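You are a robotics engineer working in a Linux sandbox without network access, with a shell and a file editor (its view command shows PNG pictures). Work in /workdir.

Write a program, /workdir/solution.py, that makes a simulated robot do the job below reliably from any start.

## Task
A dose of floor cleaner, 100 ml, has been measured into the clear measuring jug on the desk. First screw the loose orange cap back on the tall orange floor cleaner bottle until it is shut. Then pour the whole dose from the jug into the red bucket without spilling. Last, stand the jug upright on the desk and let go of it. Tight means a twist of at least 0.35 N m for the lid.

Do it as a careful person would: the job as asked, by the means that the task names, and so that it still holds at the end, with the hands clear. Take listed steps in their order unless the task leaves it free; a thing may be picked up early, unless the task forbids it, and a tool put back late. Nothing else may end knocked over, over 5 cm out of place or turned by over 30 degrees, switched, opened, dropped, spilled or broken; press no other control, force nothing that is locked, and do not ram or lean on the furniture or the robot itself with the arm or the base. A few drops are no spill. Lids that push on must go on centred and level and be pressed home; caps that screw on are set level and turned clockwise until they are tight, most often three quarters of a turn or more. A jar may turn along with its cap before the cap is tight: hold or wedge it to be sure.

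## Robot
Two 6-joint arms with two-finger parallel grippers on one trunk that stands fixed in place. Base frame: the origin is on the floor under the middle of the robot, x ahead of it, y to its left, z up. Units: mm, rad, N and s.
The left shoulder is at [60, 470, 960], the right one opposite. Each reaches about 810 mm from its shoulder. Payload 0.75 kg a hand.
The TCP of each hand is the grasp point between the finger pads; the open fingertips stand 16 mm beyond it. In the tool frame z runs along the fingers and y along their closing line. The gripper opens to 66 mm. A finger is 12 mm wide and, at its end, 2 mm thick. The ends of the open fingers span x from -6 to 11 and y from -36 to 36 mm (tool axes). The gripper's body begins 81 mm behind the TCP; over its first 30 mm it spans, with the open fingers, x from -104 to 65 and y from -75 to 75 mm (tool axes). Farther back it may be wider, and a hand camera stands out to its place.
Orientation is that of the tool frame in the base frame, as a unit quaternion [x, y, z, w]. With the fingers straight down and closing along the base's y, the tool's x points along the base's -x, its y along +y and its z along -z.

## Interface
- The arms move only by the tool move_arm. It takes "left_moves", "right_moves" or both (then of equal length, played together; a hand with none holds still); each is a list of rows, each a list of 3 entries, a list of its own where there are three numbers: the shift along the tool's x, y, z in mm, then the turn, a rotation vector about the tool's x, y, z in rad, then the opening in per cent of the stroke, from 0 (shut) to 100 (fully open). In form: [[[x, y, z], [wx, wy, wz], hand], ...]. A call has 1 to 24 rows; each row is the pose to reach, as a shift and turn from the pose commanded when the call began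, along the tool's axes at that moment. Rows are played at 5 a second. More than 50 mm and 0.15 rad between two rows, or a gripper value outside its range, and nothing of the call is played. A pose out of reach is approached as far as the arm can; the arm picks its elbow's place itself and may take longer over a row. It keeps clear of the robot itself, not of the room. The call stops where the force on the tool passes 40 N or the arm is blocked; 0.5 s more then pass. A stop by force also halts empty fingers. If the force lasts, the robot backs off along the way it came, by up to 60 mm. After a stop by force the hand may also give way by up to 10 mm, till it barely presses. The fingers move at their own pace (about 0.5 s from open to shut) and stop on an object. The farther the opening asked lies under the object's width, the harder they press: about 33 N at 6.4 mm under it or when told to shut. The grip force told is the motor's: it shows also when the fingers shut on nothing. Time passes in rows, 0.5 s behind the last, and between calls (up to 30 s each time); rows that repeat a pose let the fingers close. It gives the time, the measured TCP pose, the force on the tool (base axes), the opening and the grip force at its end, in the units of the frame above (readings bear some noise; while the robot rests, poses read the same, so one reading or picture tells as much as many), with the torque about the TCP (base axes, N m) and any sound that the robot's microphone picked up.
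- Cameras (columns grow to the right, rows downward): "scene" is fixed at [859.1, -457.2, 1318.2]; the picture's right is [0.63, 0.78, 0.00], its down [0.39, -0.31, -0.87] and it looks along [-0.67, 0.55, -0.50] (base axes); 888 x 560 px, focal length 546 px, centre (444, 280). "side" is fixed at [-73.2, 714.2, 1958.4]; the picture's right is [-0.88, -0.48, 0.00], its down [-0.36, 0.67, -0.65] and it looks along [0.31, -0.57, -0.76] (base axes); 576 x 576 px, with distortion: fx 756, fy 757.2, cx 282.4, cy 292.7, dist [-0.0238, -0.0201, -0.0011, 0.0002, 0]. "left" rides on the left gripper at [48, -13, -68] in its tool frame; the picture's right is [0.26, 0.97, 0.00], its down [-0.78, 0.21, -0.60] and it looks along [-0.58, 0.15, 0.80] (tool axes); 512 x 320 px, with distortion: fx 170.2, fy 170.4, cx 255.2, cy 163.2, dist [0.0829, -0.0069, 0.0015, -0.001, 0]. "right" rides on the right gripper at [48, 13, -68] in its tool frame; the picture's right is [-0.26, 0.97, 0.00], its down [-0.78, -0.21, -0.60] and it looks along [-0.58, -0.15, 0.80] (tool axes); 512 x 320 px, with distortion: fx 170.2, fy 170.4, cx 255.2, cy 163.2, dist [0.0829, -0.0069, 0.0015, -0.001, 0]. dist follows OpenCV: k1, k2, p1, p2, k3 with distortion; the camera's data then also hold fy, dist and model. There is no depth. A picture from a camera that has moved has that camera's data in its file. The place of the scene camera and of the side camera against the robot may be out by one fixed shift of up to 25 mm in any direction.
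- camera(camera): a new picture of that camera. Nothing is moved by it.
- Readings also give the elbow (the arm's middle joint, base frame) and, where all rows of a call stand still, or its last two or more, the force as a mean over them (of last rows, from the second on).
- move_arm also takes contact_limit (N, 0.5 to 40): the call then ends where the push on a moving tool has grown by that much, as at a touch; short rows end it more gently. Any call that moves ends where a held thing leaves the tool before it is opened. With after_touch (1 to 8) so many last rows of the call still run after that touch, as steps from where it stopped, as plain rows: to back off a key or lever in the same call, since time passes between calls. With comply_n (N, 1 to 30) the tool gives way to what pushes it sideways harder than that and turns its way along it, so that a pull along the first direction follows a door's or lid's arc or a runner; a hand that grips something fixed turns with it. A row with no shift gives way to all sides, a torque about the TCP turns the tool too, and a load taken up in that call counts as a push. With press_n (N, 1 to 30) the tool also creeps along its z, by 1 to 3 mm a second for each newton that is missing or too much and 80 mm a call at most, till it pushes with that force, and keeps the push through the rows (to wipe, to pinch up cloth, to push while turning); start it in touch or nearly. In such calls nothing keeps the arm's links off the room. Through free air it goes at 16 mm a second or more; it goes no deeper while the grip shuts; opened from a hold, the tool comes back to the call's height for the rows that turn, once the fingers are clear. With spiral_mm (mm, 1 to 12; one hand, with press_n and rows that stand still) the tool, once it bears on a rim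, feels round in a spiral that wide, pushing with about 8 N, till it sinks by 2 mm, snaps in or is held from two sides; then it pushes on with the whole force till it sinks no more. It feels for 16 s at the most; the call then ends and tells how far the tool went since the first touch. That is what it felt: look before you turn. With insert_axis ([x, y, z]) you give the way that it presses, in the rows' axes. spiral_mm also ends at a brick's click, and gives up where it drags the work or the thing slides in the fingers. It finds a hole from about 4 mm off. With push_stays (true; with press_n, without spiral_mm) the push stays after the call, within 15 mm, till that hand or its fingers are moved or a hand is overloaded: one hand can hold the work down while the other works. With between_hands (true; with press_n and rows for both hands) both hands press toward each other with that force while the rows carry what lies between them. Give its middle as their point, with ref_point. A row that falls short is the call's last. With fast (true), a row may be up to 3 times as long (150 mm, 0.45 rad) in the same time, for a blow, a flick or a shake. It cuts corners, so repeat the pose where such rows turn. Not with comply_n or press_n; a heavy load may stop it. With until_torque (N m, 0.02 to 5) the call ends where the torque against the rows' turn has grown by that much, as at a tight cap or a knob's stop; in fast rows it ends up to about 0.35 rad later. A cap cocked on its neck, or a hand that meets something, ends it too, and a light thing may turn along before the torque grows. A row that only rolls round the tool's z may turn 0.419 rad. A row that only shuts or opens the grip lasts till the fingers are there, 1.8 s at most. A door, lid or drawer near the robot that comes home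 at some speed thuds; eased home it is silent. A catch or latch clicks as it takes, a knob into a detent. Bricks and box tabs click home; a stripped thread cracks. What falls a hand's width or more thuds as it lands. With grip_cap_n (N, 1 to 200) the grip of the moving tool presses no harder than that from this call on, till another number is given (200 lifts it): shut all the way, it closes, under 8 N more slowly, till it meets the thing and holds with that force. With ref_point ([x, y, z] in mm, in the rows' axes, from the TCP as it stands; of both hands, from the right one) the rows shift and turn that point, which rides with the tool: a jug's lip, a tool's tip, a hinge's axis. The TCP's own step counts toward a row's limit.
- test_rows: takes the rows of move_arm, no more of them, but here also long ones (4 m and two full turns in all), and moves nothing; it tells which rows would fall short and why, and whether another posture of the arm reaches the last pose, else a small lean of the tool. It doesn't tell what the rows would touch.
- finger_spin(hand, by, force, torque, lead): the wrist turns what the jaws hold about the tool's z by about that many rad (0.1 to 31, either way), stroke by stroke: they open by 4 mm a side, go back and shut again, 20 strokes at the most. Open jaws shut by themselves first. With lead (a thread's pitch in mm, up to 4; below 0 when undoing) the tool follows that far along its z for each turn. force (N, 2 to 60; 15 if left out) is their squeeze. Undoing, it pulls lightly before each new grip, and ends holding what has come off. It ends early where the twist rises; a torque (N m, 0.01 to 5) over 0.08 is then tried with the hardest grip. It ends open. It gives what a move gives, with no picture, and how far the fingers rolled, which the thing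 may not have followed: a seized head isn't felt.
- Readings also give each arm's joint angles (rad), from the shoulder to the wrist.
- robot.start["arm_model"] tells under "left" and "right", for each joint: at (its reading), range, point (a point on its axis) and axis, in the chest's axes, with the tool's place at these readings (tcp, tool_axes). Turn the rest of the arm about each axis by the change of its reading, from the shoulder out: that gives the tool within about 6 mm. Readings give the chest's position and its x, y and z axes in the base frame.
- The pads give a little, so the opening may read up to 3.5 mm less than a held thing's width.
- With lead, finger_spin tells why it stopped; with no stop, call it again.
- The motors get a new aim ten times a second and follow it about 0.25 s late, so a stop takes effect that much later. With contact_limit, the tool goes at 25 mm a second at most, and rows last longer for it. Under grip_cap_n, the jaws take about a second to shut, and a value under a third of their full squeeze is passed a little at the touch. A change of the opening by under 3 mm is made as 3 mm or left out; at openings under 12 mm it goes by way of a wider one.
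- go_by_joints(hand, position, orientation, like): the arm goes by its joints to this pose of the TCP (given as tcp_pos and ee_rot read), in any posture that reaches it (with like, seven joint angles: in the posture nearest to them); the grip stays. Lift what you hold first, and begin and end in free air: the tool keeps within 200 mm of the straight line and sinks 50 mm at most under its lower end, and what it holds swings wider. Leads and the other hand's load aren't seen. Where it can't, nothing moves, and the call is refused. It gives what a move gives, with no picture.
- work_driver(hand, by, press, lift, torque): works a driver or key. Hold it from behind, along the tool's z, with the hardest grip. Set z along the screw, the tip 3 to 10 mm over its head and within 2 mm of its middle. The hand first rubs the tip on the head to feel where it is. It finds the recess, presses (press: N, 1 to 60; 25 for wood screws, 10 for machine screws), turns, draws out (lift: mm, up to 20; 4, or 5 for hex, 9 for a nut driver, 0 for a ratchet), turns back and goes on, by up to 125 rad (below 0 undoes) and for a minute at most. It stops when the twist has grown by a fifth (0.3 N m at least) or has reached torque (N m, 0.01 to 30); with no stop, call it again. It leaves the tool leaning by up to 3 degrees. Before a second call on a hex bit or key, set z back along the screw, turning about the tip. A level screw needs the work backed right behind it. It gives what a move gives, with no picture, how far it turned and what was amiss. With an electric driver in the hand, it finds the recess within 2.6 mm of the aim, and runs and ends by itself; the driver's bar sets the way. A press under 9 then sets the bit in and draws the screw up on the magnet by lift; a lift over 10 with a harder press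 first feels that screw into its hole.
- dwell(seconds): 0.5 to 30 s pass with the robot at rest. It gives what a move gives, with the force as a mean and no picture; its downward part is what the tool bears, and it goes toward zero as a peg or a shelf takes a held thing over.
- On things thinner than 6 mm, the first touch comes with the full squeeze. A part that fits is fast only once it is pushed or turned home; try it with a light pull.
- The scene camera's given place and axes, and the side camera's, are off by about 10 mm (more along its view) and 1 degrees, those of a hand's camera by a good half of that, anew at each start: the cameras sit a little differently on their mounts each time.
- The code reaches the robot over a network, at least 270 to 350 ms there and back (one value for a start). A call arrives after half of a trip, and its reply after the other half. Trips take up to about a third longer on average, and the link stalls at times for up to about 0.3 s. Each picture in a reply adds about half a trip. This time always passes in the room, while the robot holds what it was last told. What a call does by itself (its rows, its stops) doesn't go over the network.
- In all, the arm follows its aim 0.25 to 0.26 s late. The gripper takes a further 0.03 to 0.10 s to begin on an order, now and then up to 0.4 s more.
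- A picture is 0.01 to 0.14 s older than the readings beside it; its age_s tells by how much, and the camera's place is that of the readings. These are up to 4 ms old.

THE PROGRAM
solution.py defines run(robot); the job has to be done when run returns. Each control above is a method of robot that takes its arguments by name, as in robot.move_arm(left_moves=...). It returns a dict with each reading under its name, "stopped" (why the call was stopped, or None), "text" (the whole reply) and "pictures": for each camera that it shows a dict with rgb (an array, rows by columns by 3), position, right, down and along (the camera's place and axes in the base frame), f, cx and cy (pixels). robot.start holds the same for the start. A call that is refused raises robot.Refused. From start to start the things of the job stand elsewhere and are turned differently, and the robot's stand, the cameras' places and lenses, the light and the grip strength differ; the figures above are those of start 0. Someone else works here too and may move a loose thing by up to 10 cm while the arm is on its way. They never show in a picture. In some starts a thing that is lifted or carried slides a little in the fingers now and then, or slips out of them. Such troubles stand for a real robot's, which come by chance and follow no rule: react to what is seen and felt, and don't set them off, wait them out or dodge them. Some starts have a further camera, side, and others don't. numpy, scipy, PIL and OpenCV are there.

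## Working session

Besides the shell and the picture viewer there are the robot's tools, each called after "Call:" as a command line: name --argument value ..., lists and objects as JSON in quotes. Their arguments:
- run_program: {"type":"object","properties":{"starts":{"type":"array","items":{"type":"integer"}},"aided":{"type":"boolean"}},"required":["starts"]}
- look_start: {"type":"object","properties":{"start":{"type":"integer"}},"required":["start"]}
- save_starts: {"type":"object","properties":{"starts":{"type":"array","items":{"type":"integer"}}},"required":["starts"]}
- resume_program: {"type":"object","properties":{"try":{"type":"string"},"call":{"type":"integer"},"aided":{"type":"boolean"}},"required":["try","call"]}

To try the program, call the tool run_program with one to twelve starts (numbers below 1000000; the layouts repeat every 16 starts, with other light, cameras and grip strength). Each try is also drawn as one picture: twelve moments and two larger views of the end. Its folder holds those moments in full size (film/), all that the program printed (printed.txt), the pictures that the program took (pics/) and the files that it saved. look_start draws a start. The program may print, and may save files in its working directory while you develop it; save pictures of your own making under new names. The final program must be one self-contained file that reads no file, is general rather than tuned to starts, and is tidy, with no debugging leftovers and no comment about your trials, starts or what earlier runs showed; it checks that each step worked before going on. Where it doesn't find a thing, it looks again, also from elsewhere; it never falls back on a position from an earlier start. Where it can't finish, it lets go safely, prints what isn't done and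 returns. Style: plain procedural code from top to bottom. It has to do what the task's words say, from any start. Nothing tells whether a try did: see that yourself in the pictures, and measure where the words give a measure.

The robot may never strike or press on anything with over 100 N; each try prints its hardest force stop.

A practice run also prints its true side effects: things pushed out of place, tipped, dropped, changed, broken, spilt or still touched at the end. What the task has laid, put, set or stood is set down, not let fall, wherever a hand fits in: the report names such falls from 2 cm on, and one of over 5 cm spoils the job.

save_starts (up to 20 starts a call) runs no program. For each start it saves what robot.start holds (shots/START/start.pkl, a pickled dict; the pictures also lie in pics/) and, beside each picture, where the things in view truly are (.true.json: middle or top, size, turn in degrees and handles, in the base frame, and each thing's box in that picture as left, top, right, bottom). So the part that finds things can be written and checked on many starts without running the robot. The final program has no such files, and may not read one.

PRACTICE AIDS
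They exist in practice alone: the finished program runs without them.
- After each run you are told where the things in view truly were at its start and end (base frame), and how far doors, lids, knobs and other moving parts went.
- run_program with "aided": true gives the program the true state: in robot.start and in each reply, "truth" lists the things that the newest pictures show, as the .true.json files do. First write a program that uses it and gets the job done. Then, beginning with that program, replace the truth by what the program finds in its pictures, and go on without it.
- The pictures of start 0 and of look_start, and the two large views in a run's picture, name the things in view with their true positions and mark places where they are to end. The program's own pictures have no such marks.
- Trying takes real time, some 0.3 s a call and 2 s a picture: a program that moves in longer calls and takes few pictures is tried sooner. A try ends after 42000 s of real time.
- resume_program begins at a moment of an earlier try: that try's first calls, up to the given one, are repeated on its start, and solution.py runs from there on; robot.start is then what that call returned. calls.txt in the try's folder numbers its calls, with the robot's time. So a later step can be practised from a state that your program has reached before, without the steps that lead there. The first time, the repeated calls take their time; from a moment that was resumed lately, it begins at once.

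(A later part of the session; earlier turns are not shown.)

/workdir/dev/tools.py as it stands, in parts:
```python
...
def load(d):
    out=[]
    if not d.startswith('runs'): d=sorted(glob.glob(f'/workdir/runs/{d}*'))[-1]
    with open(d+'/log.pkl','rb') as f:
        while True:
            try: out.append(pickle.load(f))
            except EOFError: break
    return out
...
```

```bash
cd /workdir && cat src/h_job.py
```

```text
# ---------------------------------------------------------------- taking and putting down

def grasp(arm, name, width):
    """Shut the fingers on a thing of about this width, and note how it sits in them."""
    set_grip(arm, 0)
    if abs(arm['width'] - width) > max(0.2 * width, 3.5):
        raise Failed(f'the fingers missed the {name}')
    p = at_height(arm['things'][name], DESK)
    arm['load'] = dict(name=name, p=(p - arm['p']) @ arm['R'], R=arm['R'].T, width=arm['width'],
                       home=(arm['p'], arm['R']), trail=[])


def check_load(arm):
    if arm['width'] < 0.4 * arm['load']['width']:
        lose_load(arm)


def let_go(arm):
    """Open the fingers only as wide as they came in, so that they push and wedge nothing, and draw them back."""
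    arm['load'] = None
    set_grip(arm, arm['opening'])
    glide(arm, backed((arm['p'], arm['R']), 75))


def set_down(arm):
    """Stand what the hand holds on the desk by touch, as it may have slid in the fingers, and let go of it."""
    load, (p, R) = arm['load'], arm['load']['home']
    glide(arm, (p + HOVER[load['name']] * UP, R), step=10, exact=True)
    above = arm['p'][2]
    for _ in range(4):  # the shoulder is first got out of its friction, which would feel like a touch
        if arm['p'][2] > above - 3:
            move(arm, [arm['q'] + [0, 0.008, 0, 0, 0, 0]])
    if not feel_down(arm, p[2] - 12):
        raise Failed(f"the {load['name']} does not meet the desk")
    let_go(arm)


def retrace(arm):
    """Bring what the hand holds back the way it came, to just above where it stood, and give that way."""
    load = arm['load']
    way = [q for q in load['trail'][::-1]
           if np.linalg.norm(forward(arm['hand'], q)[0] - load['home'][0]) > HOVER[load['name']]]
    try:
        move(arm, way)
    finally:
        load['trail'] = way[nearest(way, arm) + 1:][::-1]
    return way


def shift_load(arm, shift):
    """Carry what the hand has just taken a little way over the desk, and stand it there."""
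    things, name, home = arm['things'], arm['load']['name'], arm['load']['home']
    glide(arm, (home[0] + HOVER[name] * UP, home[1]), step=4, exact=True)
    glide(arm, shifted(home, things[name], shift, HOVER[name]), step=6)
    check_load(arm)
    arm['load'].update(home=shifted(home, things[name], shift), trail=[])
    for spots in (things, *(spots for _, spots in arm['memory']['fixed'].values())):
        if name in spots:
            spots[name] = spots[name] + shift
    set_down(arm)


def take_jug(left, plan):
    """Take the jug with the grip that the plan gives for the things, and give that grip."""
    take_bearings(left)
    gap, _, grip = plan(left['things'])
    if gap < 0:
        raise Failed('there is no room to take the jug')
    set_grip(left, JUG_OPENING)
    approach(left, 'jug', lambda spot: take_pose(spot, grip))
    grasp(left, 'jug', 5)
    left['load'].update(grip=grip, p=-grip['p'] @ grip['R'], R=grip['R'].T)
    return grip


def move_jug_aside(right, left):
    shift_load(left, take_jug(left, plan_jug_shift)['shift'])
    set_grip(left, OPEN)
    survey(right, left, list(left['things']))


def make_room(right, left, bottle):
    """Where the things stand too close for the hands, move the jug aside, and shift and turn the bottle a little."""
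    things = right['things']
    gap, _, shift = plan_bottle_shift(things, bottle)
    if gap < 4:
        move_jug_aside(right, left)
        gap, _, shift = plan_bottle_shift(things, bottle)
    if gap < 2:
        raise Failed('there is no room for the hands among the things')
    if shift.any():
        gap, _, R = plan_pinch(things, bottle, BOTTLE_LEANS, shift)
        if gap < 4:
            raise Failed('there is no room to shift the bottle')
        approach(right, bottle, lambda spot: (at_height(spot, DESK + PINCH[bottle]), R), (90, 45))
        grasp(right, bottle, 35)
        shift_load(right, shift)
        survey(right, left, list(things))


# ---------------------------------------------------------------- the cap

def pick_cap(right):
    things = right['things']
    gap, _, R = plan_cap(things)
    if gap < 2:
        raise Failed('there is no room to pick up the cap')
    approach(right, 'cap', lambda spot: (at_height(spot, DESK + CAP_GRIP), R))
    grasp(right, 'cap', 38)
    right['load']['p'][1] = 0.0
    del things['cap']
    glide(right, backed(right['load']['home'], 90))
    check_load(right)


def find_neck(right, R):
    """Where the neck's top is. The cap in the fingers is measured in the same picture."""
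    neck = at_height(right['things']['bottle'], DESK + NECK_TOP)
    travel(right, cap_lookout(neck, R, MOUTH_VIEWS[0]))
    check_load(right)
    check_unmoved(right, right['things'])
    look(right, 'bottle')
    neck = at_height(right['things']['bottle'], DESK + NECK_TOP)
    glide(right, cap_lookout(neck, R, MOUTH_VIEWS[1]), exact=True)
    view, load = hand_view(right), right['load']
    slide = find_slide(view, carried(right, SOLIDS['cap'][0]), right['R'] @ load['R'], 'warm', 0)
    if slide > 6:
        alarm(right, 'the cap has slid in the fingers')
    load['p'] -= slide * load['R'] @ UP
    mouth = neck + ring(16.5, MOUTH - NECK_TOP)
    shift = find_mouth(hidden_by(view, [carried(right, SOLIDS['cap'][0])], 1), mouth)
    if shift is None:
        raise Failed("the bottle's mouth cannot be seen")
    return neck + shift


def hook_cap(right, R, ahead, neck):
    """Bring the cap down over the neck. False if it stays on top.

    The cap fits closely and tips in the fingers if it is pressed on the rim. So it is tilted and hooked over the neck,
    draws the rocking bottle into line and is levelled."""
    def pose(out, up, tilt):
        return cap_pose(right['load'], R, ahead, neck, out, up, tilt)

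    glide(right, pose(*np.add(ABOVE, TOUCHING) / 2), step=2)
    if not feel_down(right, pose(*TOUCHING)[0][2] - 12):
        return False
    neck = neck + (right['p'][2] - pose(*TOUCHING)[0][2]) * UP
    glide(right, pose(*HOOKED), exact=True)
    swing = wrap(heading(pose(*DRAWN)[0] - shoulder('right')) - heading(right['p'] - shoulder('right')))
    follow(right, joint_line([right['q'], right['q'] + [swing, 0, 0, 0, 0, 0]], 0.008)[1:], free=False)
    for way in np.linspace(DRAWN, LEVEL, 7)[1:]:
        glide(right, pose(*way), step=3)
    for out in CAP_BORE + np.array([2, -4, 8]):
        follow(right, straight('right', pose(out, right['p'][2] - pose(out, 0, 0)[0][2], 0)), free=False)
        feel_down(right, pose(out, -25, 0)[0][2])
        check_load(right)
        if right['p'][2] < pose(out, -12, 0)[0][2]:
            return True
    return False


def put_cap_on(right, left):
    """Pick up the cap and leave it sitting level over the bottle's neck."""
    things = right['things']
    survey(right, left, LOOSE)
    right['memory'].setdefault('jug', things['jug'])
    make_room(right, left, 'bottle')
    pick_cap(right)
    load = right['load']
    gap, _, (R, ahead) = plan_seat(things, load)
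    if gap < 0:
        raise Failed('there is no room to put the cap on')
    neck = find_neck(right, cap_pose(load, R, ahead, 0, *ABOVE)[1])
    glide(right, cap_pose(load, R, ahead, neck, *ABOVE), step=10, exact=True)
    way_back = list(load['trail'])
    if not hook_cap(right, R, ahead, neck):
        glide(right, (right['p'] + 30 * UP, right['R']), step=4)
        load['trail'] = way_back
        raise Failed('the cap does not go over the neck')
    things[SHUT] = things.pop('bottle')
    let_go(right)


def hold_bottle(left):
    gap, _, hold = plan_hold(left['things'], SHUT)
    if gap < 0:
        raise Failed('there is no room for both hands at the bottle')
    approach(left, SHUT, lambda spot: hold_pose(spot, hold), (70, 45))
    set_grip(left, 0)
    if left['width'] < 30:
        raise Failed('the fingers missed the bottle')
    return hold


def stroke(right, rest, turn):
    """Take the cap, turn it clockwise, let go and turn back. Gives how far it went and whether the twist stopped it.

    Turning shakes the other joints loose from their friction, so they are first aimed at the posture rest."""
    set_grip(right, 0)
    if abs(right['width'] - 38.5) > 3.5:
        raise Failed('the fingers missed the cap')
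    play(right, [np.r_[(rest + (right['lag_up'] + right['lag_down']) / 2)[:5], right['aim'][5]]])
    before = right['q'][5]
    rows = [[[0, 0, 0.45 * roll], [0, 0, roll], 0] for roll in np.linspace(0, turn, 25)[1:].tolist()]
    reply = right['robot'].move_arm(right_moves=rows, until_torque=TWIST)
    read(right, reply)
    turned = right['q'][5] - before
    right['memory']['turned'] += turned
    if reply['stopped']:
        after_stop(right, reply)
    else:
        p, R = forward('right', right['aim'])
        right['aim'] = inverse('right', [(p + R @ rows[-1][0], R @ rot(rows[-1][1]))])[0]
    set_grip(right, 56)
    move(right, joint_line([right['q'], np.r_[right['q'][:5], before]], 0.12)[1:])
    return turned, 'torque grew' in (reply['stopped'] or '')


def tighten_cap(right, left):
    """With the bottle held, turn the cap stroke by stroke until a fresh grip on it is stopped by the twist at once."""
    things = right['things']
    survey(right, left, CAPPED)
    if plan_hold(things, SHUT)[0] < 0:
        move_jug_aside(right, left)
    take_bearings(left)
    hold = hold_bottle(left)
    R = forward('right', twist_path(things[SHUT], hold['middle'])[0])[1]
    approach(right, SHUT, lambda spot: (at_height(spot, DESK + CAP_SEAT + CAP_GRIP), R), (90, 45))
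    p = at_height(things[SHUT], DESK + CAP_SEAT + CAP_GRIP)
    glide(right, (p, R), exact=True)
    rest, stopped = inverse('right', [(p - 3 * UP, right['R'])])[0], False
    for _ in range(7):
        turned, stopped = stroke(right, rest, STROKE / 2 if stopped else STROKE)
        if stopped and turned < 0.35:
            break
    else:
        raise Failed('the cap does not get tight')
    if right['memory']['turned'] < 4.2:
        raise Failed('the cap is stuck before it is home')
    go_clear(right)
    go_clear(left)


# ---------------------------------------------------------------- the jug

def check_jug(left):
    """Look at the jug in the hand. Gives how low the dose lies, which tells of a slide, and how blue its floor is."""
    check_load(left)
    view, inside = hand_view(left), carried(left, JUG_INSIDE)
    low = find_slide(view, inside[np.argsort(inside[:, 2])[:DOSE]], left['R'] @ left['load']['R'], 'blue', 9)
    uv = project(view, carried(left, np.vstack([ring(radius, 8, n=radius) for radius in (10, 20, 30, 38)])))
    return low, np.average(sample(view['navy'], uv), weights=sample(view['clear'], uv) + 1e-6)


def pour_dose(right, left):
    """Empty the jug into the bucket and bring it back over its place on the desk."""
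    survey(right, left, CAPPED)
    if plan_jug(left['things'])[0] < 3:
        make_room(right, left, SHUT)
    grip = take_jug(left, plan_jug)
    gap, _, stations = plan_pour(left['things'], grip)
    if gap < 0:
        raise Failed('there is no room to carry the jug to the bucket')
    carry, pour = stations
    at_first, blue = check_jug(left)
    glide(left, jug_poses(grip, carry[:1])[0], step=4)
    for part, step in ((carry[:3], 12), (carry[2:], 16), (pour[:2], 16), (pour[1:], 6)):
        check_unmoved(left, ['bucket'])
        slide = check_jug(left)[0] - at_first
        if slide > 21:
            alarm(left, 'the jug has slid in the fingers')
        poses = jug_poses(dict(grip, p=grip['p'] + max(slide, 0) * UP), part)
        move(left, inverse('left', line([(left['p'], left['R']), *poses[1:]], step, step / 280))[1:])
    way = []
    for seconds in (6, 20):
        move(left, way[::-1])
        left['robot'].dwell(seconds=seconds)
        way = retrace(left)
        if check_jug(left)[1] < blue - 0.025:
            return
    raise Failed('the jug is not empty')


def stand_jug(right, left):
    """Set the jug down clear of the desk's edge, take the hand away and see that it stands."""
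    if left['load']:
        shift_load(left, plan_jug_back(left['things'], left['load']['grip'], left['memory']['jug']))
    park(left)
    for camera, (fix, spots) in left['memory']['fixed'].items():
        if 'jug' in spots and jug_stands(placed(fixed_view(left, camera), fix), spots['jug']):
            return
    for arm in (right, left):
        travel(arm, lookout(arm, arm['things']['jug'], 0.0))
        view = hand_view(arm)
        park(arm)
        if jug_stands(view, arm['things']['jug']):
            return
    raise Failed('the jug cannot be seen standing on the desk')


# ---------------------------------------------------------------- the whole job

def go_clear(arm):
    """Put back what the hand holds, or just open it, and park the arm. What can't go back is set down where it is."""
    for attempt in range(4):
        try:
            if arm['load'] and attempt < 2:
                retrace(arm)
                set_down(arm)
            elif arm['load']:
                feel_down(arm, arm['load']['home'][0][2] - 12)
                let_go(arm)
            elif arm['p'][2] < DESK + 340:
                let_go(arm)
            park(arm)
            set_grip(arm, OPEN)
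            return
        except (Failed, arm['robot'].Refused) as trouble:
            print(f"The {arm['hand']} arm is not clear yet: {trouble}.")


def run(robot):
    """Do the steps in their order. After any trouble the hands are cleared and the step begins anew with a look."""
    right, left = make_arms(robot)
    steps = [(put_cap_on, 'putting the cap on'), (tighten_cap, 'screwing the cap tight'),
             (pour_dose, 'pouring the dose'), (stand_jug, 'standing the jug on the desk')]
    for k, (step, words) in enumerate(steps):
        for attempt in range(5):
            right['memory']['attempt'] = attempt
            try:
                step(right, left)
                break
            except (Failed, robot.Refused, ValueError) as trouble:
                print(f'Trouble in {words}: {trouble}.')
                go_clear(right)
                go_clear(left)
        else:
            print('Not done:', '; '.join(words for _, words in steps[k:]))
            return
    print('The cap is tight, the dose is in the bucket and the jug stands on the desk.')
```

```bash
cd /workdir && ls runs/049_start6007 runs/049_start6007/film && grep -n -i "force" runs/049_start6007/printed.txt | head -30; cat dev/wrap.py | head -60; cat src/f_move.py
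```

```text
runs/049_start6007:
calls.txt
film
film.png
log.pkl
pics
printed.txt
solution.py

runs/049_start6007/film:
00_0s.png
01_26s.png
02_50s.png
03_85s.png
04_122s.png
05_161s.png
06_206s.png
07_262s.png
08_333s.png
09_402s.png
10_446s.png
11_474s.png
2: 2.40 !127 the force on the tool ; 2.23 !132 the force on the tool ; 0.04 !136 the force on the tool ; 0.06! jug#174 w4.8; -1/-0.019 -2/-0.014 -12/-0.029 -5/0.044 -6/0.002 -13/-0.087 f10;The cap is tight, the dose is in the bucket and the jug stands on the desk.
_run, _feel, _blue, _stroke, _hook, _grasp = run, feel_down, check_jug, stroke, hook_cap, grasp
AH = []
def tru(arm):
    return {t['name'].split()[-1]: t for t in arm['robot'].last.get('truth') or []}
def hook_cap(right, R, ahead, neck):
    AH[:] = [ahead]; ok = _hook(right, R, ahead, neck); AH.clear(); print(' hook', ok, '#%d' % right['robot'].n); return ok
def feel_down(arm, lowest):
    r = _feel(arm, lowest); o = ' f%s%.0f' % ('' if r else '-no', arm['p'][2] - lowest)
    if AH and 'truth' in arm['robot'].start:
        T = {t['name'].split()[-1]: t for t in arm['robot'].r.camera(camera='right').get('truth') or []}
        if 'lid' in T and 'bottle' in T:
            c = np.array(T['lid']['centre']); d = c - T['bottle']['centre']
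            o += ' u%.0f s%.0f z%.0f t%d' % (d @ AH[0], d @ np.cross(UP, AH[0]), c[2], T['lid'].get('tilt', -1))
    print(o, end=';'); return r
def check_jug(left):
    b = _blue(left); print(' %d/%.3f' % b, end=''); return b
def stroke(right, rest, turn):
    r = _stroke(right, rest, turn); print(' %.2f%s' % (r[0], '!' * r[1]), end=''); return r
def grasp(arm, name, width):
    try: _grasp(arm, name, width)
    finally: print(' %s#%d w%.1f' % (name, arm['robot'].n, arm['width']), end=';')
def run(robot): _run(Log(robot))
# ---------------------------------------------------------------- moving an arm

BIAS_DOUBT = variances(0.022, 0.01, 0.012, 0.035, 0.03, 0.028)


def make_arms(robot):
    """The right and the left arm. They share what is known of the things."""
    things, memory, arms = {}, dict(turned=0.0, alarms=[]), []
    for hand in SIDE:
        backdrops = [picture['rgb'] for camera, picture in robot.start['pictures'].items() if camera == hand]
        arm = dict(robot=robot, hand=hand, things=things, memory=memory, grip=100.0, opening=OPEN, load=None,
                   bias=np.zeros(6), doubt=BIAS_DOUBT, mount=np.zeros(6), backdrops=backdrops,
                   lag_up=np.array([3, 0, 5, 2, 4, 4]) / 1000, lag_down=np.array([-5, -36, -17, -2, -6, -6]) / 1000)
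        read(arm, robot.start)
        arm['aim'] = arm['q']
        arms.append(arm)
    arms[0]['other'], arms[1]['other'] = arms[1], arms[0]
    return arms


def read(arm, reply):
    """Take over the arm's readings. Each joint truly stands a bias from its reading, which the camera finds out."""
    hand = arm['hand']
    q = np.delete(np.array(reply[hand + '_joint angles'], float), 2)
    arm['reply'], arm['q'], arm['width'] = reply, q + arm['bias'], reply[hand + '_gripper_width']
    p, arm['R'] = forward(hand, arm['q'])
    arm['p'] = p + reply[hand + '_tcp_pos'] - forward(hand, q)[0]


def play(arm, aims, **options):
    """Command a row of joint angles. False if the call was stopped."""
    hand, robot = arm['hand'], arm['robot']
    way = [arm['aim'] - arm['bias']]
    for aim in np.clip(aims - arm['bias'], LOWEST + 0.02, HIGHEST - 0.02):
        (p0, R0), (p1, R1) = forward(hand, way[-1]), forward(hand, aim)
        n = int(max(np.linalg.norm(p1 - p0) / 42, np.linalg.norm(rot_vector(R0.T @ R1)) / 0.135)) + 1
        way += list(np.linspace(way[-1], aim, n + 1)[1:])
    for k in range(1, len(way), 24):
        part, (p0, R0) = way[k:k + 24], forward(hand, way[k - 1])
        rows = [[((p - p0) @ R0).tolist(), rot_vector(R0.T @ R).tolist(), float(arm['grip'])]
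                for p, R in zip(*forward(hand, np.array(part)))]
        reply = robot.move_arm(**{hand + '_moves': rows}, **options)
        read(arm, reply)
        arm['aim'] = part[-1] + arm['bias']
        if reply['stopped']:
            after_stop(arm, reply)
            return False
        if 'out of reach' in reply['text']:
            take_new_aim(arm)
            return False
    return True


def after_stop(arm, reply):
    """After a stop the commanded pose is the measured one, and the joints lag alike both ways."""
    arm['aim'], arm['lag_up'] = arm['q'], (arm['lag_up'] - arm['lag_down']) / 2
    arm['lag_down'] = -arm['lag_up']
    if 'left the tool' in reply['stopped'] and arm['load']:
        lose_load(arm)


def lose_load(arm):
    name, arm['load'] = arm['load']['name'], None
    raise Failed(f'the {name} slipped out of the fingers')


def take_new_aim(arm):
    """Command the pose where the hand is, so that the commanded pose is known again."""
    q = arm['q'] - arm['bias'] + (arm['lag_up'] + arm['lag_down']) / 2
    p, R = forward(arm['hand'], q)
    read(arm, arm['robot'].go_by_joints(hand=arm['hand'], position=p.tolist(), like=np.insert(q, 2, 0).tolist(),
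                                        orientation=Rotation.from_matrix(R).as_quat().tolist()))
    arm['aim'] = q + arm['bias']


def nearest(path, arm):
    """How far along a joint path the arm has got."""
    return min(range(len(path)), key=lambda k: np.linalg.norm(path[k] - arm['q']), default=0)


def follow(arm, path, free=True, **options):
    """Move along a joint path, leading each soft joint by the lag that it has in its direction of motion.

    The lags are learnt again after each move through free air."""
    q, lag, sense, aims = arm['q'], arm['aim'] - arm['q'], np.zeros(6), []
    for goal in path:
        moving = np.abs(goal - q) > 0.0012
        sense = np.where(moving, np.sign(goal - q), sense)
        lag = np.where(sense > 0, arm['lag_up'], np.where(sense < 0, arm['lag_down'], lag))
        q = np.where(moving, goal, q)
        aims.append(q + lag)
    done = play(arm, aims + aims[-1:], **options)
    if arm['load']:
        arm['load']['trail'] += list(path if done else path[:nearest(path, arm)])
    if done and free:
        seen = np.clip(arm['aim'] - arm['q'], [-0.02, -0.09, -0.06, -0.04, -0.04, -0.03], 0.04)
        arm['lag_up'] = np.where(sense > 0, seen, np.maximum(arm['lag_up'], seen))
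        arm['lag_down'] = np.where(sense < 0, seen, np.minimum(arm['lag_down'], seen))
    return done


def glide(arm, pose, step=25.0, exact=False):
    """Move the tool straight to a pose through free air; if exact, correct until it is there."""
    p, R = within_reach(arm['hand'], pose, arm['bias'])
    path = inverse(arm['hand'], line([(arm['p'], arm['R']), (p, R)], step))
    if np.abs(np.diff(path, axis=0)).max() > 0.8:
        raise Failed('a joint would have to turn right round')
    move(arm, path[1:])
    for allowed in (1.0, 1.3, 1.8, 3.0, 4.0, 4.0) * exact:
        if np.linalg.norm(arm['p'] - p) > allowed:
            move(arm, path[-1:])


def move(arm, path):
    """Follow a joint path through free air. It goes on after a stop that a stretched elbow's friction explains."""
    for _ in range(6):
        if not len(path) or follow(arm, path):
            return
        if not stretch(arm['q'][None]):
            break
        path = path[nearest(path, arm):]
    raise Failed(f"the {arm['hand']} arm was stopped on its way")


def balls_of(arm):
    return place_balls(arm['hand'], arm['q'], hand_balls(arm['width']))


def travel(arm, pose):
    """Go round the things and the other arm to a pose."""
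    goal = inverse(arm['hand'], [within_reach(arm['hand'], pose, arm['bias'])])[0]
    ends = np.clip([arm['q'], goal], LOWEST + BENT + 0.06, HIGHEST - 0.06)
    gap, path = find_route(arm['hand'], *ends, hand_balls(arm['width']), arm['things'], balls_of(arm['other']))
    if gap < 0:
        raise Failed(f"there is no clear way for the {arm['hand']} arm")
    move(arm, np.vstack([path[1:-1], goal]))


def park(arm):
    p = np.array([250.0, -440.0 * SIDE[arm['hand']], 1170.0])
    if np.linalg.norm(arm['p'] - p) > 20:
        travel(arm, (p, hand_down(0.0)))


def set_grip(arm, width):
    """Set the opening in mm, with 0 to squeeze."""
    arm['grip'], arm['opening'] = width / 0.66, width or arm['opening']
    play(arm, [arm['aim']] * 4)


def feel_down(arm, lowest):
    """Sink in short steps until the hand stays behind for longer than friction holds it. False if it gets to lowest."""
    heights = [arm['p'][2]]
    while heights[-1] > lowest:
        here, below = inverse(arm['hand'], [(arm['p'], arm['R']), (arm['p'] - 1.5 * UP, arm['R'])])
        moved = play(arm, [arm['aim'] + below - here])
        heights.append(arm['p'][2])
        if not moved or len(heights) > 6 and heights[-6] - heights[-1] < 1.8:
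            return True
    return False
```

```bash
cd /workdir && cat dev/env.py | head -80; cat dev/log.py
```

```text
import sys; sys.path.insert(0,'/workdir/dev')
from tools import *
import time
for _f in sorted(glob.glob('/workdir/src/*.py')): exec(compile(open(_f).read(),_f,'exec'))
def shot(st):
    S=pickle.load(open(f'/workdir/shots/{st}/start.pkl','rb')); T={}
    for f in glob.glob(f'/workdir/shots/{st}/pics/*.true.json'):
        for t in json.load(open(f))['things']: T[t['name']]=t
    return S,spots_of(T.values())
def spots_of(ts):
    o={}
    for t in ts:
        k={'cleaner bottle':'bottle','measuring jug':'jug','bucket':'bucket','lid':'cap'}.get(t['name'])
        if k:
            o[k]=np.r_[t['centre'][:2],np.radians(t['yaw'])]
            if k=='jug': o[k][2]+=np.pi; o[k][:2]+=14.7*toward(o[k][2])[:2]
    return o
def overlay(view,fix,spots,s=1,box=None):
    v=placed(view,fix); im=view['image'].astype(np.uint8); off=(0,0)
    if box is not None: im=im[box[1]:box[3],box[0]:box[2]]; off=box[:2]
    im=big(im,s)
    for n,sp in spots.items():
        for pts,nr,c in edge_model(v,n,sp):
            uv=project(v,standing(pts,sp)); draw(im,uv[sample(view['clear'],uv)>.5][::2],s,off=off,dots=True)
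    return im

CAPS={0:(320,-230),1:(320,-180),2:(370,-130),3:(320,-180),4:(370,-130),5:(320,-180),6:(270,-230),7:(320,-130),8:(320,-130),9:(270,-230),10:(320,-180),11:(320,-180),12:(370,-180),13:(270,-230),14:(320,-130),15:(320,-180)}
def layout(st):
    T=shot(st)[1]; T['cap']=np.r_[CAPS[st],0.]; return T
class Fake:
    def __init__(s,L): s.start=L[0][2]; s.pic=None
    def camera(s,camera): return s.pic
def replay(run):
    """yields (i, camera name, arm (or right), truth spots) at each camera call, with arms read up to there"""
    L=load(run); rb=Fake(L); A=dict(zip(SIDE,make_arms(rb)))
    for i,(n,kw,o) in enumerate(L):
        if n=='camera':
            rb.pic=o; yield i,kw['camera'],A.get(kw['camera'],A['right']),spots_of(o.get('truth') or [])
        else:
            for a in A.values(): read(a,o)
def moves(run,a=0,b=None):
    for i,(n,kw,o) in list(enumerate(load(run)))[a:b]:
        if n=='camera': print(i,'cam',kw['camera'])
        else:
            h='left' if 'left_moves' in kw or kw.get('hand')=='left' else 'right'
            print(i,n[:4],h,o[h+'_tcp_pos'],'F',o[h+'_force'],'Tz',o[h+'_wrist_torque'][2],'w',o[h+'_gripper_width'],(o['stopped'] or '')[:40])

class Replayer:
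    """a robot that answers with the logged replies, in order"""
    class Refused(Exception): pass
    def __init__(s,run): s.L=load(run); s.start=s.L[0][2]; s.n=0; s.last=s.start
    def __getattr__(s,name):
        def call(**kw):
            s.n+=1
            if s.n<len(s.L) and s.L[s.n][0]=='refused': raise s.Refused(s.L[s.n][2])
            if s.n>=len(s.L) or s.L[s.n][0]!=name: raise StopIteration(f'diverged at {s.n} {name}')
            return s.L[s.n][2]
        return call
def cases(pat='*'):
    for f in sorted(glob.glob(f'/workdir/dev/cases/{pat}.pkl')): yield from pickle.load(open(f,'rb'))
def view_of(c): return dict(make_view(c['pic']),p=c['p'],R=c['R'],clear=c['clear'].astype(np.float32))
def story(run,a=0,b=None,what=('lid','cleaner bottle')):
    for i,(n,kw,o) in list(enumerate(load(run)))[a:b]:
        if n=='refused': print(i,'refused',o[:80]); continue
        T={t['name']:t for t in o.get('truth') or []}
        s=' '.join('%s %s y%s t%s'%(w.split()[-1][:3],str(np.round(T[w]['centre']).astype(int).tolist()).replace(' ',''),T[w].get('yaw'),T[w].get('tilt')) for w in what if w in T)
        if n=='camera': print(i,'cam',kw['camera'][0],s); continue
        h='left' if 'left_moves' in kw or kw.get('hand')=='left' else 'right'
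        print(i,h[0].upper()+str(len(kw.get(h+'_moves',[]))),*[str(np.round(o[h+k]).astype(int).tolist()).replace(' ','') for k in ('_tcp_pos','_force')],'q2 %.2f'%o[h+'_joint angles'][3],'w%.0f'%o[h+'_gripper_width'],'STOP' if o['stopped'] else '',s)
import pickle
class Log:
    def __init__(self, robot):
        self.r = robot; self.start = robot.start; self.Refused = robot.Refused; self.n = 0; self.last = robot.start
        self.f = open('log.pkl', 'wb'); pickle.dump(('start', {}, robot.start), self.f)
    def __getattr__(self, name):
        fn = getattr(self.r, name)
        def call(**kw):
            try: out = fn(**kw)
            except self.Refused as e: pickle.dump(('refused', kw, str(e)), self.f); self.n += 1; raise
            self.n += 1
            if name != 'camera': self.last = out
            if name != 'camera' and (out.get('stopped') and 'torque grew' not in out['stopped'] or 'out of reach' in out['text']): print(' !%d' % self.n, (out.get('stopped') or ': reach').split(': ')[1][:22], end=';')
            pickle.dump((name, kw, out), self.f); self.f.flush()
            return out
        return call
```

```bash
cd /workdir && python3 - <<'E'
import sys; sys.path.insert(0,'dev')
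from env import *
L=load('runs/049_start6007')
for i in range(116,146):
    n,kw,o=L[i]
    if n=='camera': print(i,'cam'); continue
    h='left' if 'left_moves' in kw or kw.get('hand')=='left' else 'right'
    print(i,h[0],len(kw.get(h+'_moves',[])),kw.get('until_torque'),o[h+'_tcp_pos'],'F',o[h+'_force'],'T',o[h+'_wrist_torque'],'q2 %.2f q5 %.2f'%(o[h+'_joint angles'][3],o[h+'_joint angles'][6]),'w',o[h+'_gripper_width'],(o['stopped'] or '')[:90])
E
```

```text
116 r 5 None [448.4, -82.2, 983.8] F [-21.3, -23.4, -9.7] T [0.28, -0.23, -0.02] q2 0.52 q5 -1.16 w 65.9 
117 r 2 None [448.9, -81.8, 983.3] F [-21.4, -24.3, -10.2] T [0.32, -0.22, 0.04] q2 0.51 q5 -1.16 w 65.9 
118 r 2 None [448.7, -80.4, 983.9] F [-21.1, -23.7, -8.7] T [0.35, -0.23, 0.06] q2 0.48 q5 -1.15 w 65.9 
119 r 2 None [448.3, -80.6, 984.0] F [-8.3, -8.7, -8.7] T [0.29, -0.21, 0.02] q2 0.48 q5 -1.15 w 65.9 
120 r 4 None [447.7, -79.8, 982.9] F [23.2, 23.6, 7.5] T [-0.3, 0.44, 0.02] q2 0.50 q5 -1.15 w 38.4 
121 r 1 None [446.5, -80.1, 983.0] F [20.8, 24.5, 13.3] T [-0.3, 0.35, 0.02] q2 0.54 q5 -1.15 w 38.4 
122 r 24 0.55 [446.2, -81.3, 982.0] F [-6.9, -5.3, 0.2] T [-0.42, -0.21, 0.04] q2 0.55 q5 1.24 w 38.4 
123 r 4 None [446.5, -81.6, 981.9] F [-5.4, -4.0, -1.4] T [0.01, 0.02, 0.08] q2 0.55 q5 1.25 w 56.4 
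124 r 22 None [447.1, -83.0, 979.1] F [4.4, 4.5, 2.1] T [-0.13, 0.24, -0.02] q2 0.56 q5 -1.15 w 56.4 
125 r 4 None [447.1, -82.9, 979.3] F [17.7, 17.9, 10.0] T [-0.39, 0.6, -0.02] q2 0.56 q5 -1.15 w 37.8 
126 r 1 None [447.4, -82.6, 979.4] F [-4.6, -6.2, -5.9] T [0.11, -0.09, 0.06] q2 0.55 q5 -1.15 w 37.8 
127 r 24 0.55 [446.2, -81.3, 979.0] F [-10.4, -8.7, -0.6] T [0.02, -0.26, -0.21] q2 0.53 q5 1.08 w 37.8 stopped in row 24 (right hand): the force on the tool passed its limit at 40 N (the readin
128 r 4 None [446.1, -81.2, 979.1] F [-8.6, -9.4, -4.1] T [0.15, -0.04, 0.0] q2 0.53 q5 1.06 w 55.9 
129 r 20 None [445.4, -81.2, 971.3] F [7.8, 9.1, 0.6] T [0.26, -0.15, 0.03] q2 0.56 q5 -1.16 w 55.9 
130 r 4 None [445.5, -81.5, 971.4] F [-0.3, -1.3, -0.7] T [0.22, -0.23, 0.04] q2 0.56 q5 -1.17 w 38.1 
131 r 1 None [445.8, -81.3, 971.5] F [-12.5, -11.5, -6.2] T [-0.14, 0.14, -0.02] q2 0.55 q5 -1.17 w 38.1 
132 r 24 0.55 [445.8, -81.3, 971.9] F [-10.2, -9.8, -1.1] T [0.06, -0.22, -0.32] q2 0.55 q5 -1.13 w 38.1 stopped in row 3 (right hand): the force on the tool passed its limit at 40 N (the reading
133 r 4 None [445.8, -81.2, 972.0] F [-9.9, -11.5, -4.9] T [0.29, -0.15, 0.0] q2 0.55 q5 -1.15 w 56.1 
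134 r 2 None [445.8, -81.2, 972.1] F [0.4, 1.1, 0.6] T [0.01, 0.08, -0.04] q2 0.55 q5 -1.19 w 56.1 
135 r 4 None [445.8, -81.9, 972.6] F [-8.9, -10.0, -0.4] T [0.2, -0.17, 0.03] q2 0.54 q5 -1.19 w 37.7 
136 r 1 None [446.6, -82.0, 973.5] F [-8.4, -9.2, -1.2] T [0.05, -0.15, 0.01] q2 0.53 q5 -1.19 w 37.7 stopped in row 1 (right hand): the force on the tool passed its limit at 40 N (the reading
137 r 24 0.55 [446.3, -82.2, 972.8] F [4.9, 7.7, 3.3] T [-0.31, 0.01, -0.54] q2 0.53 q5 -1.14 w 37.9 stopped in row 3 (right hand): the torque grew by the amount asked; the commanded pose is 
138 r 4 None [445.6, -81.6, 972.7] F [-6.0, -5.2, -2.5] T [0.03, -0.16, -0.04] q2 0.53 q5 -1.17 w 55.9 
139 r 2 None [445.8, -81.5, 969.1] F [17.2, 17.6, 7.1] T [-0.2, 0.32, -0.03] q2 0.55 q5 -1.23 w 55.9 
140 r 4 None [445.8, -81.6, 968.9] F [14.1, 16.1, 5.4] T [-0.19, 0.33, -0.08] q2 0.55 q5 -1.23 w 55.9 
141 r 4 None [448.6, -77.2, 1047.1] F [10.6, 11.5, 2.7] T [-0.2, 0.32, -0.02] q2 0.56 q5 -1.23 w 55.9 
142 r 24 None [348.7, -401.2, 1169.4] F [12.9, 4.7, 9.1] T [0.1, -0.36, 0.04] q2 1.34 q5 -0.22 w 55.9 
143 r 10 None [254.5, -467.3, 1164.1] F [8.8, 2.8, 9.1] T [0.0, -0.21, 0.04] q2 1.64 q5 0.13 w 55.9 
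144 r 4 None [254.3, -467.4, 1163.9] F [7.4, 0.1, 6.4] T [0.05, -0.29, 0.01] q2 1.65 q5 0.13 w 65.9 
145 l 4 None [434.0, -81.2, 935.5] F [1.9, -3.1, -0.6] T [0.03, -0.13, 0.03] q2 1.12 q5 -1.06 w 65.9 
```

View /workdir/runs/049_start6007/film.png

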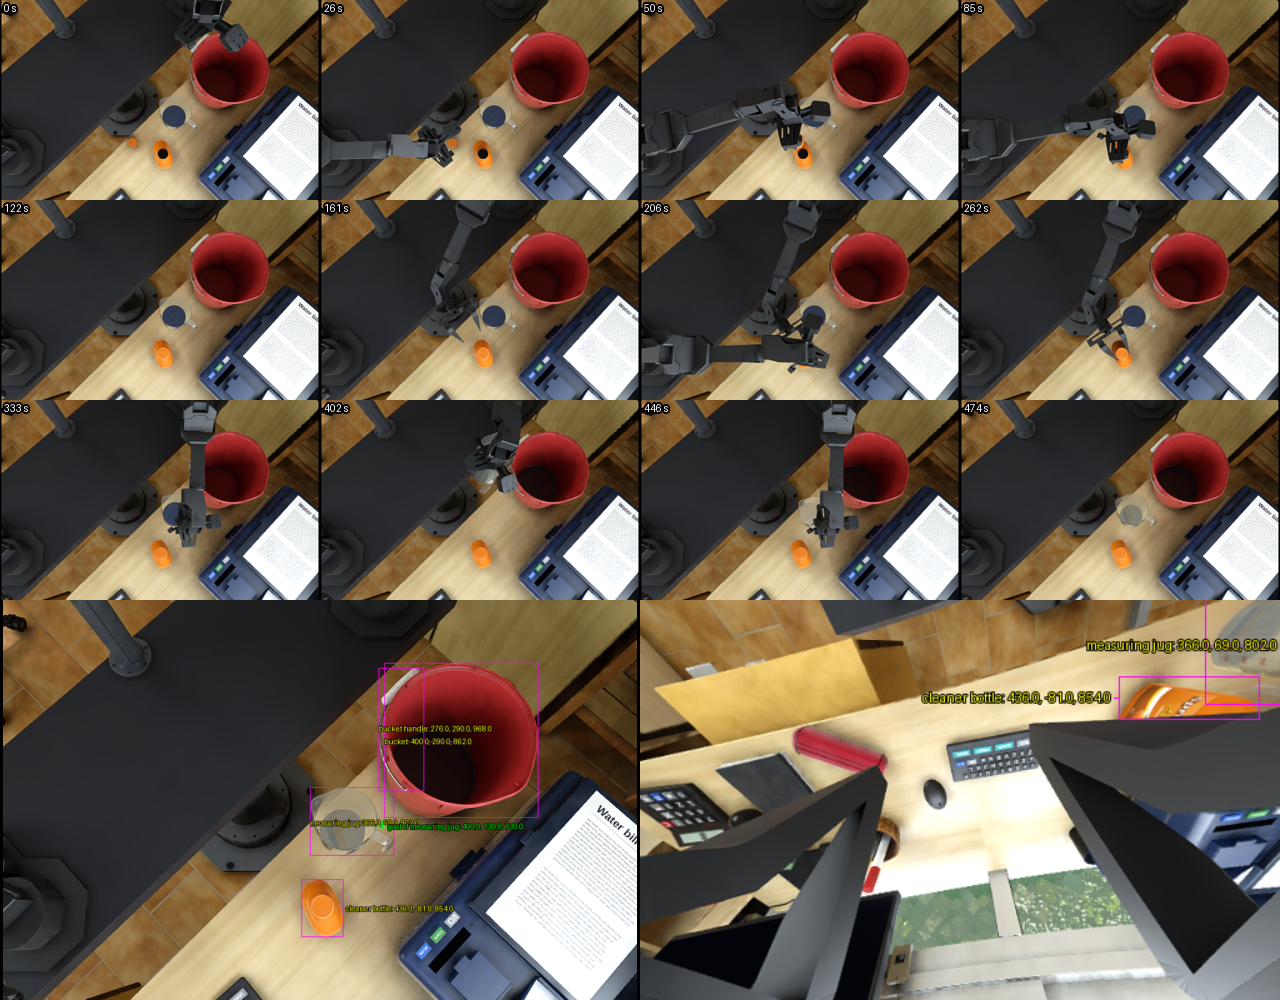

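```bash
cd /workdir && cat runs/049_start6011/printed.txt; echo; cat runs/049_start6006/printed.txt; echo; cat src/g_look.py
```

```text
 bottle#19 w33.3; f22; cap#61 w38.7; f16; f10; hook True #101
 2.39 2.36 0.16! jug#198 w3.6; -5/0.190 -6/0.180 36/0.160Trouble in pouring the dose: the jug has slid in the fingers.
 !224 the force on the tool ; f53; jug#255 w3.0; -6/0.049 -3/0.075 !260 the force on the tool ; !261 the force on the tool ; !262 the force on the tool ; !263 the force on the tool ; 3/0.092 !267 the force on the tool ; 9/0.097 14/0.023 22/-0.049 f28;The cap is tight, the dose is in the bucket and the jug stands on the desk.

 jug#31 w4.0; f13; bottle#94 w33.0; f13; cap#142 w37.8; f12; f10; hook True #189
 2.39 2.32! 0.24! jug#285 w4.8; 3/0.021 5/0.017 !290 the held thing left th;Trouble in pouring the dose: the jug slipped out of the fingers.
 jug#317 w4.8; -1/0.008 -2/0.013 0/0.025 -5/0.109 0/0.060 5/-0.054 f19;The cap is tight, the dose is in the bucket and the jug stands on the desk.

# ---------------------------------------------------------------- looking

LOOSE, CAPPED = ('bucket', 'bottle', 'jug', 'cap'), ('bucket', SHUT, 'jug')
FIXED_DOUBT = variances(0.01, 0.01, 15, 0.015, 0.015, 1e-5)
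MOUNT_DOUBT = variances(5, 5, 5, 0.008, 0.008, 0.008)
BIAS_WANDER = variances(0.003, 0.003, 0.003, 0.006, 0.006, 0.006)
FINGER = np.array([[-0.9, 0, 12.4], [8.9, 0, 12.4], [8.9, 2, 12.4],
                   [22, 25, -48], [-21, 5, -48], [28, 5, -48], [-21, 25, -48]])
CORNERS = unit(np.array([d for d in product((-1, 0, 1), repeat=3) if any(d)]))


def on_tool(arm, points):
    return arm['p'] + np.asarray(points, float) @ arm['R'].T


def carried(arm, points):
    """Where these points of the thing in the hand are."""
    return on_tool(arm, arm['load']['p'] + points @ arm['load']['R'].T)


def remounted(view, arm, mount):
    """The view with its camera shifted by mount[:3] and turned by mount[3:], in tool axes."""
    return placed(view, np.r_[arm['R'] @ mount[:3], arm['R'] @ mount[3:]])


def fit_mount(arm, view):
    """Where the hand's camera truly sits, from the edges of the open fingers."""
    h, points, ahead = arm['width'] / 2, [], []
    for s in (-1, 1):
        back, middle, front = np.array([[x, s * (h + y), 12.4] for x, y in ((8.9, 1.9), (8.9, 0.15), (-0.9, 0.15))])
        for a, b, n in ((back + [6.6, s * 11.7, -30], back, 24), (middle, front, 12),
                        (front, front + [-9.9, s * 2.4, -30], 24)):
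            points.append(np.linspace(0.88 * a + 0.12 * b, 0.12 * a + 0.88 * b, n))
            ahead.append(points[-1] - s * unit(b - a))
    points = on_tool(arm, np.vstack(points))
    normal = normals(project(view, points), project(view, on_tool(arm, np.vstack(ahead))))
    shifts = np.array(list(product(np.arange(-16, 16.1, 1.33), repeat=3)))
    uv = project(view, points[::2] - (shifts @ arm['R'].T)[:, None])
    step = sample(view['dark'], uv - 3 * normal[::2]) - sample(view['dark'], uv + 3 * normal[::2])
    score, fits = np.clip(step, -0.12, 0.2).mean(1), []

    def misses(mount):
        return ((project(remounted(view, arm, mount), points) - edge) * normal).sum(1)

    for _ in range(6):
        mount = np.r_[shifts[score.argmax()], 0, 0, 0]
        score[np.linalg.norm((shifts - mount[:3]) * [1, 1, 0.6], axis=1) < 4] = -1
        for span in (4, 3, 2, 2):
            edge, weight = find_edges(view, project(remounted(view, arm, mount), points), normal, span, 'dark')
            mount = solve(lambda mount: misses(mount) * weight / 0.3, mount, np.zeros(6), MOUNT_DOUBT)[0]
        matched = np.mean((np.abs(misses(mount)) < 0.7) & (weight > 0))
        fits.append((matched - 0.01 * np.sum(mount ** 2 / np.diag(MOUNT_DOUBT)), mount))
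    return max(fits, key=itemgetter(0))[1]


def ball_parts(arm, margin=0.0):
    centres, radii = balls_of(arm)
    return list(centres[0, :, None] + (radii[:, None, None] + margin) * CORNERS)


def hand_view(arm):
    """A new picture of the hand's camera, with the fingers and the other arm marked as hiding."""
    hand = arm['hand']
    picture = arm['robot'].camera(camera=hand)['pictures'][hand]
    turn = arm['R'] @ forward(hand, arm['q'] - arm['bias'])[1].T
    position = arm['p'] + turn @ np.subtract(picture['position'], arm['reply'][hand + '_tcp_pos'])
    picture = dict(picture, position=position, **{axis: turn @ picture[axis] for axis in ('right', 'down', 'along')})
    if arm['width'] > OPEN - 1 and len(arm['backdrops']) < 8:
        arm['backdrops'].append(picture['rgb'])
        arm['mount'] = fit_mount(arm, make_view(dict(picture, rgb=np.mean(arm['backdrops'], 0))))
    view = remounted(make_view(picture), arm, arm['mount'])
    parts = [on_tool(arm, (FINGER + [0, arm['width'] / 2, 0]) * [1, s, 1]) for s in (-1, 1)]
    parts += [part for part in ball_parts(arm['other']) if (part[0] - view['p']) @ view['R'][:, 2] > 60]
    return hidden_by(view, parts)


def note(arm, view, spots, shift=0.0):
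    """Note where the things are in this view. The jug's heading goes by all views since the last survey."""
    if 'jug' in spots:
        arm['memory']['votes'] += handle_votes(view, spots)
    arm['things'].update({name: spot + shift for name, spot in spots.items()})
    if 'jug' in spots:
        arm['things']['jug'][2] = jug_heading(arm['memory']['votes'])[0]


def look(arm, needed=None, wanted=(), adrift=1.0):
    """Look with the hand's camera, and correct the joints' bias and the things' spots by a Kalman step.

    The known things may all be adrift together by so many mm. Gives the names of the things seen."""
    things, (p, R) = arm['things'], forward(arm['hand'], np.vstack([arm['q'], arm['q'] + 1e-4 * np.eye(6)]))
    held = SOLIDS[arm['load']['name']] if arm['load'] else []
    view = hidden_by(hand_view(arm), [carried(arm, part) for part in held], 0)
    turns = rot_vector(R[1:] @ R[0].T)
    motion = 1e4 * np.hstack([p[1:] - p[0] + np.cross(turns, view['p'] - p[0]), turns]).T
    doubt, drift = arm['doubt'] + BIAS_WANDER, variances(adrift, adrift, 0.5, 0.001, 0.001, 0.001)
    before = motion @ doubt @ motion.T + drift
    fix, after, spots = find_things(view, {name: things[name] for name in things if name not in wanted}, wanted, before)
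    if needed and needed not in spots:
        raise Failed(f'the {needed} is not where it was')
    note(arm, placed(view, fix), spots)
    shift, gain = at_height(drift @ np.linalg.solve(before, fix), 0), doubt @ motion.T @ np.linalg.inv(before)
    things.update({name: spot - shift for name, spot in things.items()})
    arm['bias'], arm['aim'] = arm['bias'] + gain @ fix, arm['aim'] + gain @ fix
    arm['doubt'] = doubt - gain @ (before - after) @ gain.T
    read(arm, arm['reply'])
    return set(spots)


def fixed_view(arm, camera):
    view = make_view(arm['robot'].camera(camera=camera)['pictures'][camera])
    return hidden_by(view, ball_parts(arm, 8) + ball_parts(arm['other'], 8), 1)


def alarm(arm, words):
    """Begin the step anew for what a picture seems to show, unless it has twice been looked into already."""
    arm['memory']['alarms'].append(words)
    if arm['memory']['alarms'].count(words) <= 2:
        raise Failed(words)


def check_unmoved(arm, names):
    """Make sure, as far as the fixed cameras see, that these things still stand where they did at the last survey."""
    names, shifts = set(names), level_shifts(111, 3)
    near = np.linalg.norm(shifts, axis=1) < 10
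    for camera, (fix, spots) in arm['memory']['fixed'].items():
        view = placed(fixed_view(arm, camera), fix) if names & set(spots) else None
        for name in names & set(spots):
            tall = [part for other in spots if name in LOW and other not in LOW for part in solid(other, spots[other])]
            filled, clear = fill(hidden_by(view, tall, 0), name, spots[name], shifts)
            if clear[near].min() > 0.4:
                names.remove(name)
                if filled.max() > max(1.15 * filled[near].max() + 0.1, 0.4):
                    alarm(arm, f'the {name} has been moved')


def lookout(arm, target, aside):
    """A high pose from which the hand's camera has the target ahead of its fingers."""
    outward = target[:2] - shoulder(arm['hand'])[:2]
    back = np.clip(np.linalg.norm(outward) - 400, 40, 240)
    return at_height(target[:2] - back * unit(outward), 1120), hand_down(heading(outward) + aside, back / 550)


def survey(right, left, names):
    """Find these things with the fixed cameras, then from above with the right hand's, from several places."""
    things, memory = right['things'], right['memory']
    for arm in (left, right):
        park(arm)
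        arm['doubt'] = 0.9 * arm['doubt'] + 0.1 * BIAS_DOUBT
    memory.update(votes=np.zeros(len(HEADINGS)), fixed={})
    things.clear()
    for camera in ('side', 'scene'):
        if camera in right['robot'].start['pictures']:
            view = fixed_view(right, camera)
            fix, _, spots = find_things(view, {}, names, FIXED_DOUBT)
            memory['fixed'] = {camera: (fix, spots), **memory['fixed']}
            apart = [at_height(things[name] - spots[name], 0) for name in spots if name in things]
            note(right, placed(view, fix), spots, np.median(apart, 0) if len(apart) > 1 else 0.0)
    unseen = set(names)
    for attempt, aside in enumerate((0.0, -0.3, 0.5, -0.6, 0.0, 0.0, 0.0)):
        spots = sorted((things[name] for name in unseen or ['jug'] if name in things), key=itemgetter(1))
        target = spots[0] if spots and attempt < 4 else np.array([380.0, 200.0 * (attempt % 3) - 280])
        travel(right, lookout(right, target, aside))
        wanted = [name for name in unseen if name not in things or attempt > 3]
        unseen -= look(right, wanted=wanted, adrift=20 if unseen == set(names) else 4)
        if attempt and not unseen and jug_heading(memory['votes'])[1] > 6 - 0.8 * attempt:
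            return
    raise Failed(f"the {' and the '.join(sorted(unseen)) or 'handle of the jug'} cannot be found")


def take_bearings(left):
    """Bring the left hand over the things, to learn the bias of its joints before it goes in among them."""
    park(left['other'])
    for aside in (0.5, 0.0):
        travel(left, lookout(left, left['things']['jug'], aside))
        look(left)


def approach(arm, name, pose_at, distances=(110, 45)):
    """Close in along the tool's axis on the pose that pose_at gives for a thing's spot, looking on the way.

    Each attempt at a step looks from slightly different distances."""
    things, distances = arm['things'], np.multiply(distances, 1 - 0.1 * (arm['memory']['attempt'] % 3))
    travel(arm, backed(pose_at(things[name]), distances[0]))
    check_unmoved(arm, things)
    for distance in (distances[1], 12):
        look(arm, name)
        glide(arm, backed(pose_at(things[name]), distance), exact=True)
    glide(arm, pose_at(things[name]), step=4)
```

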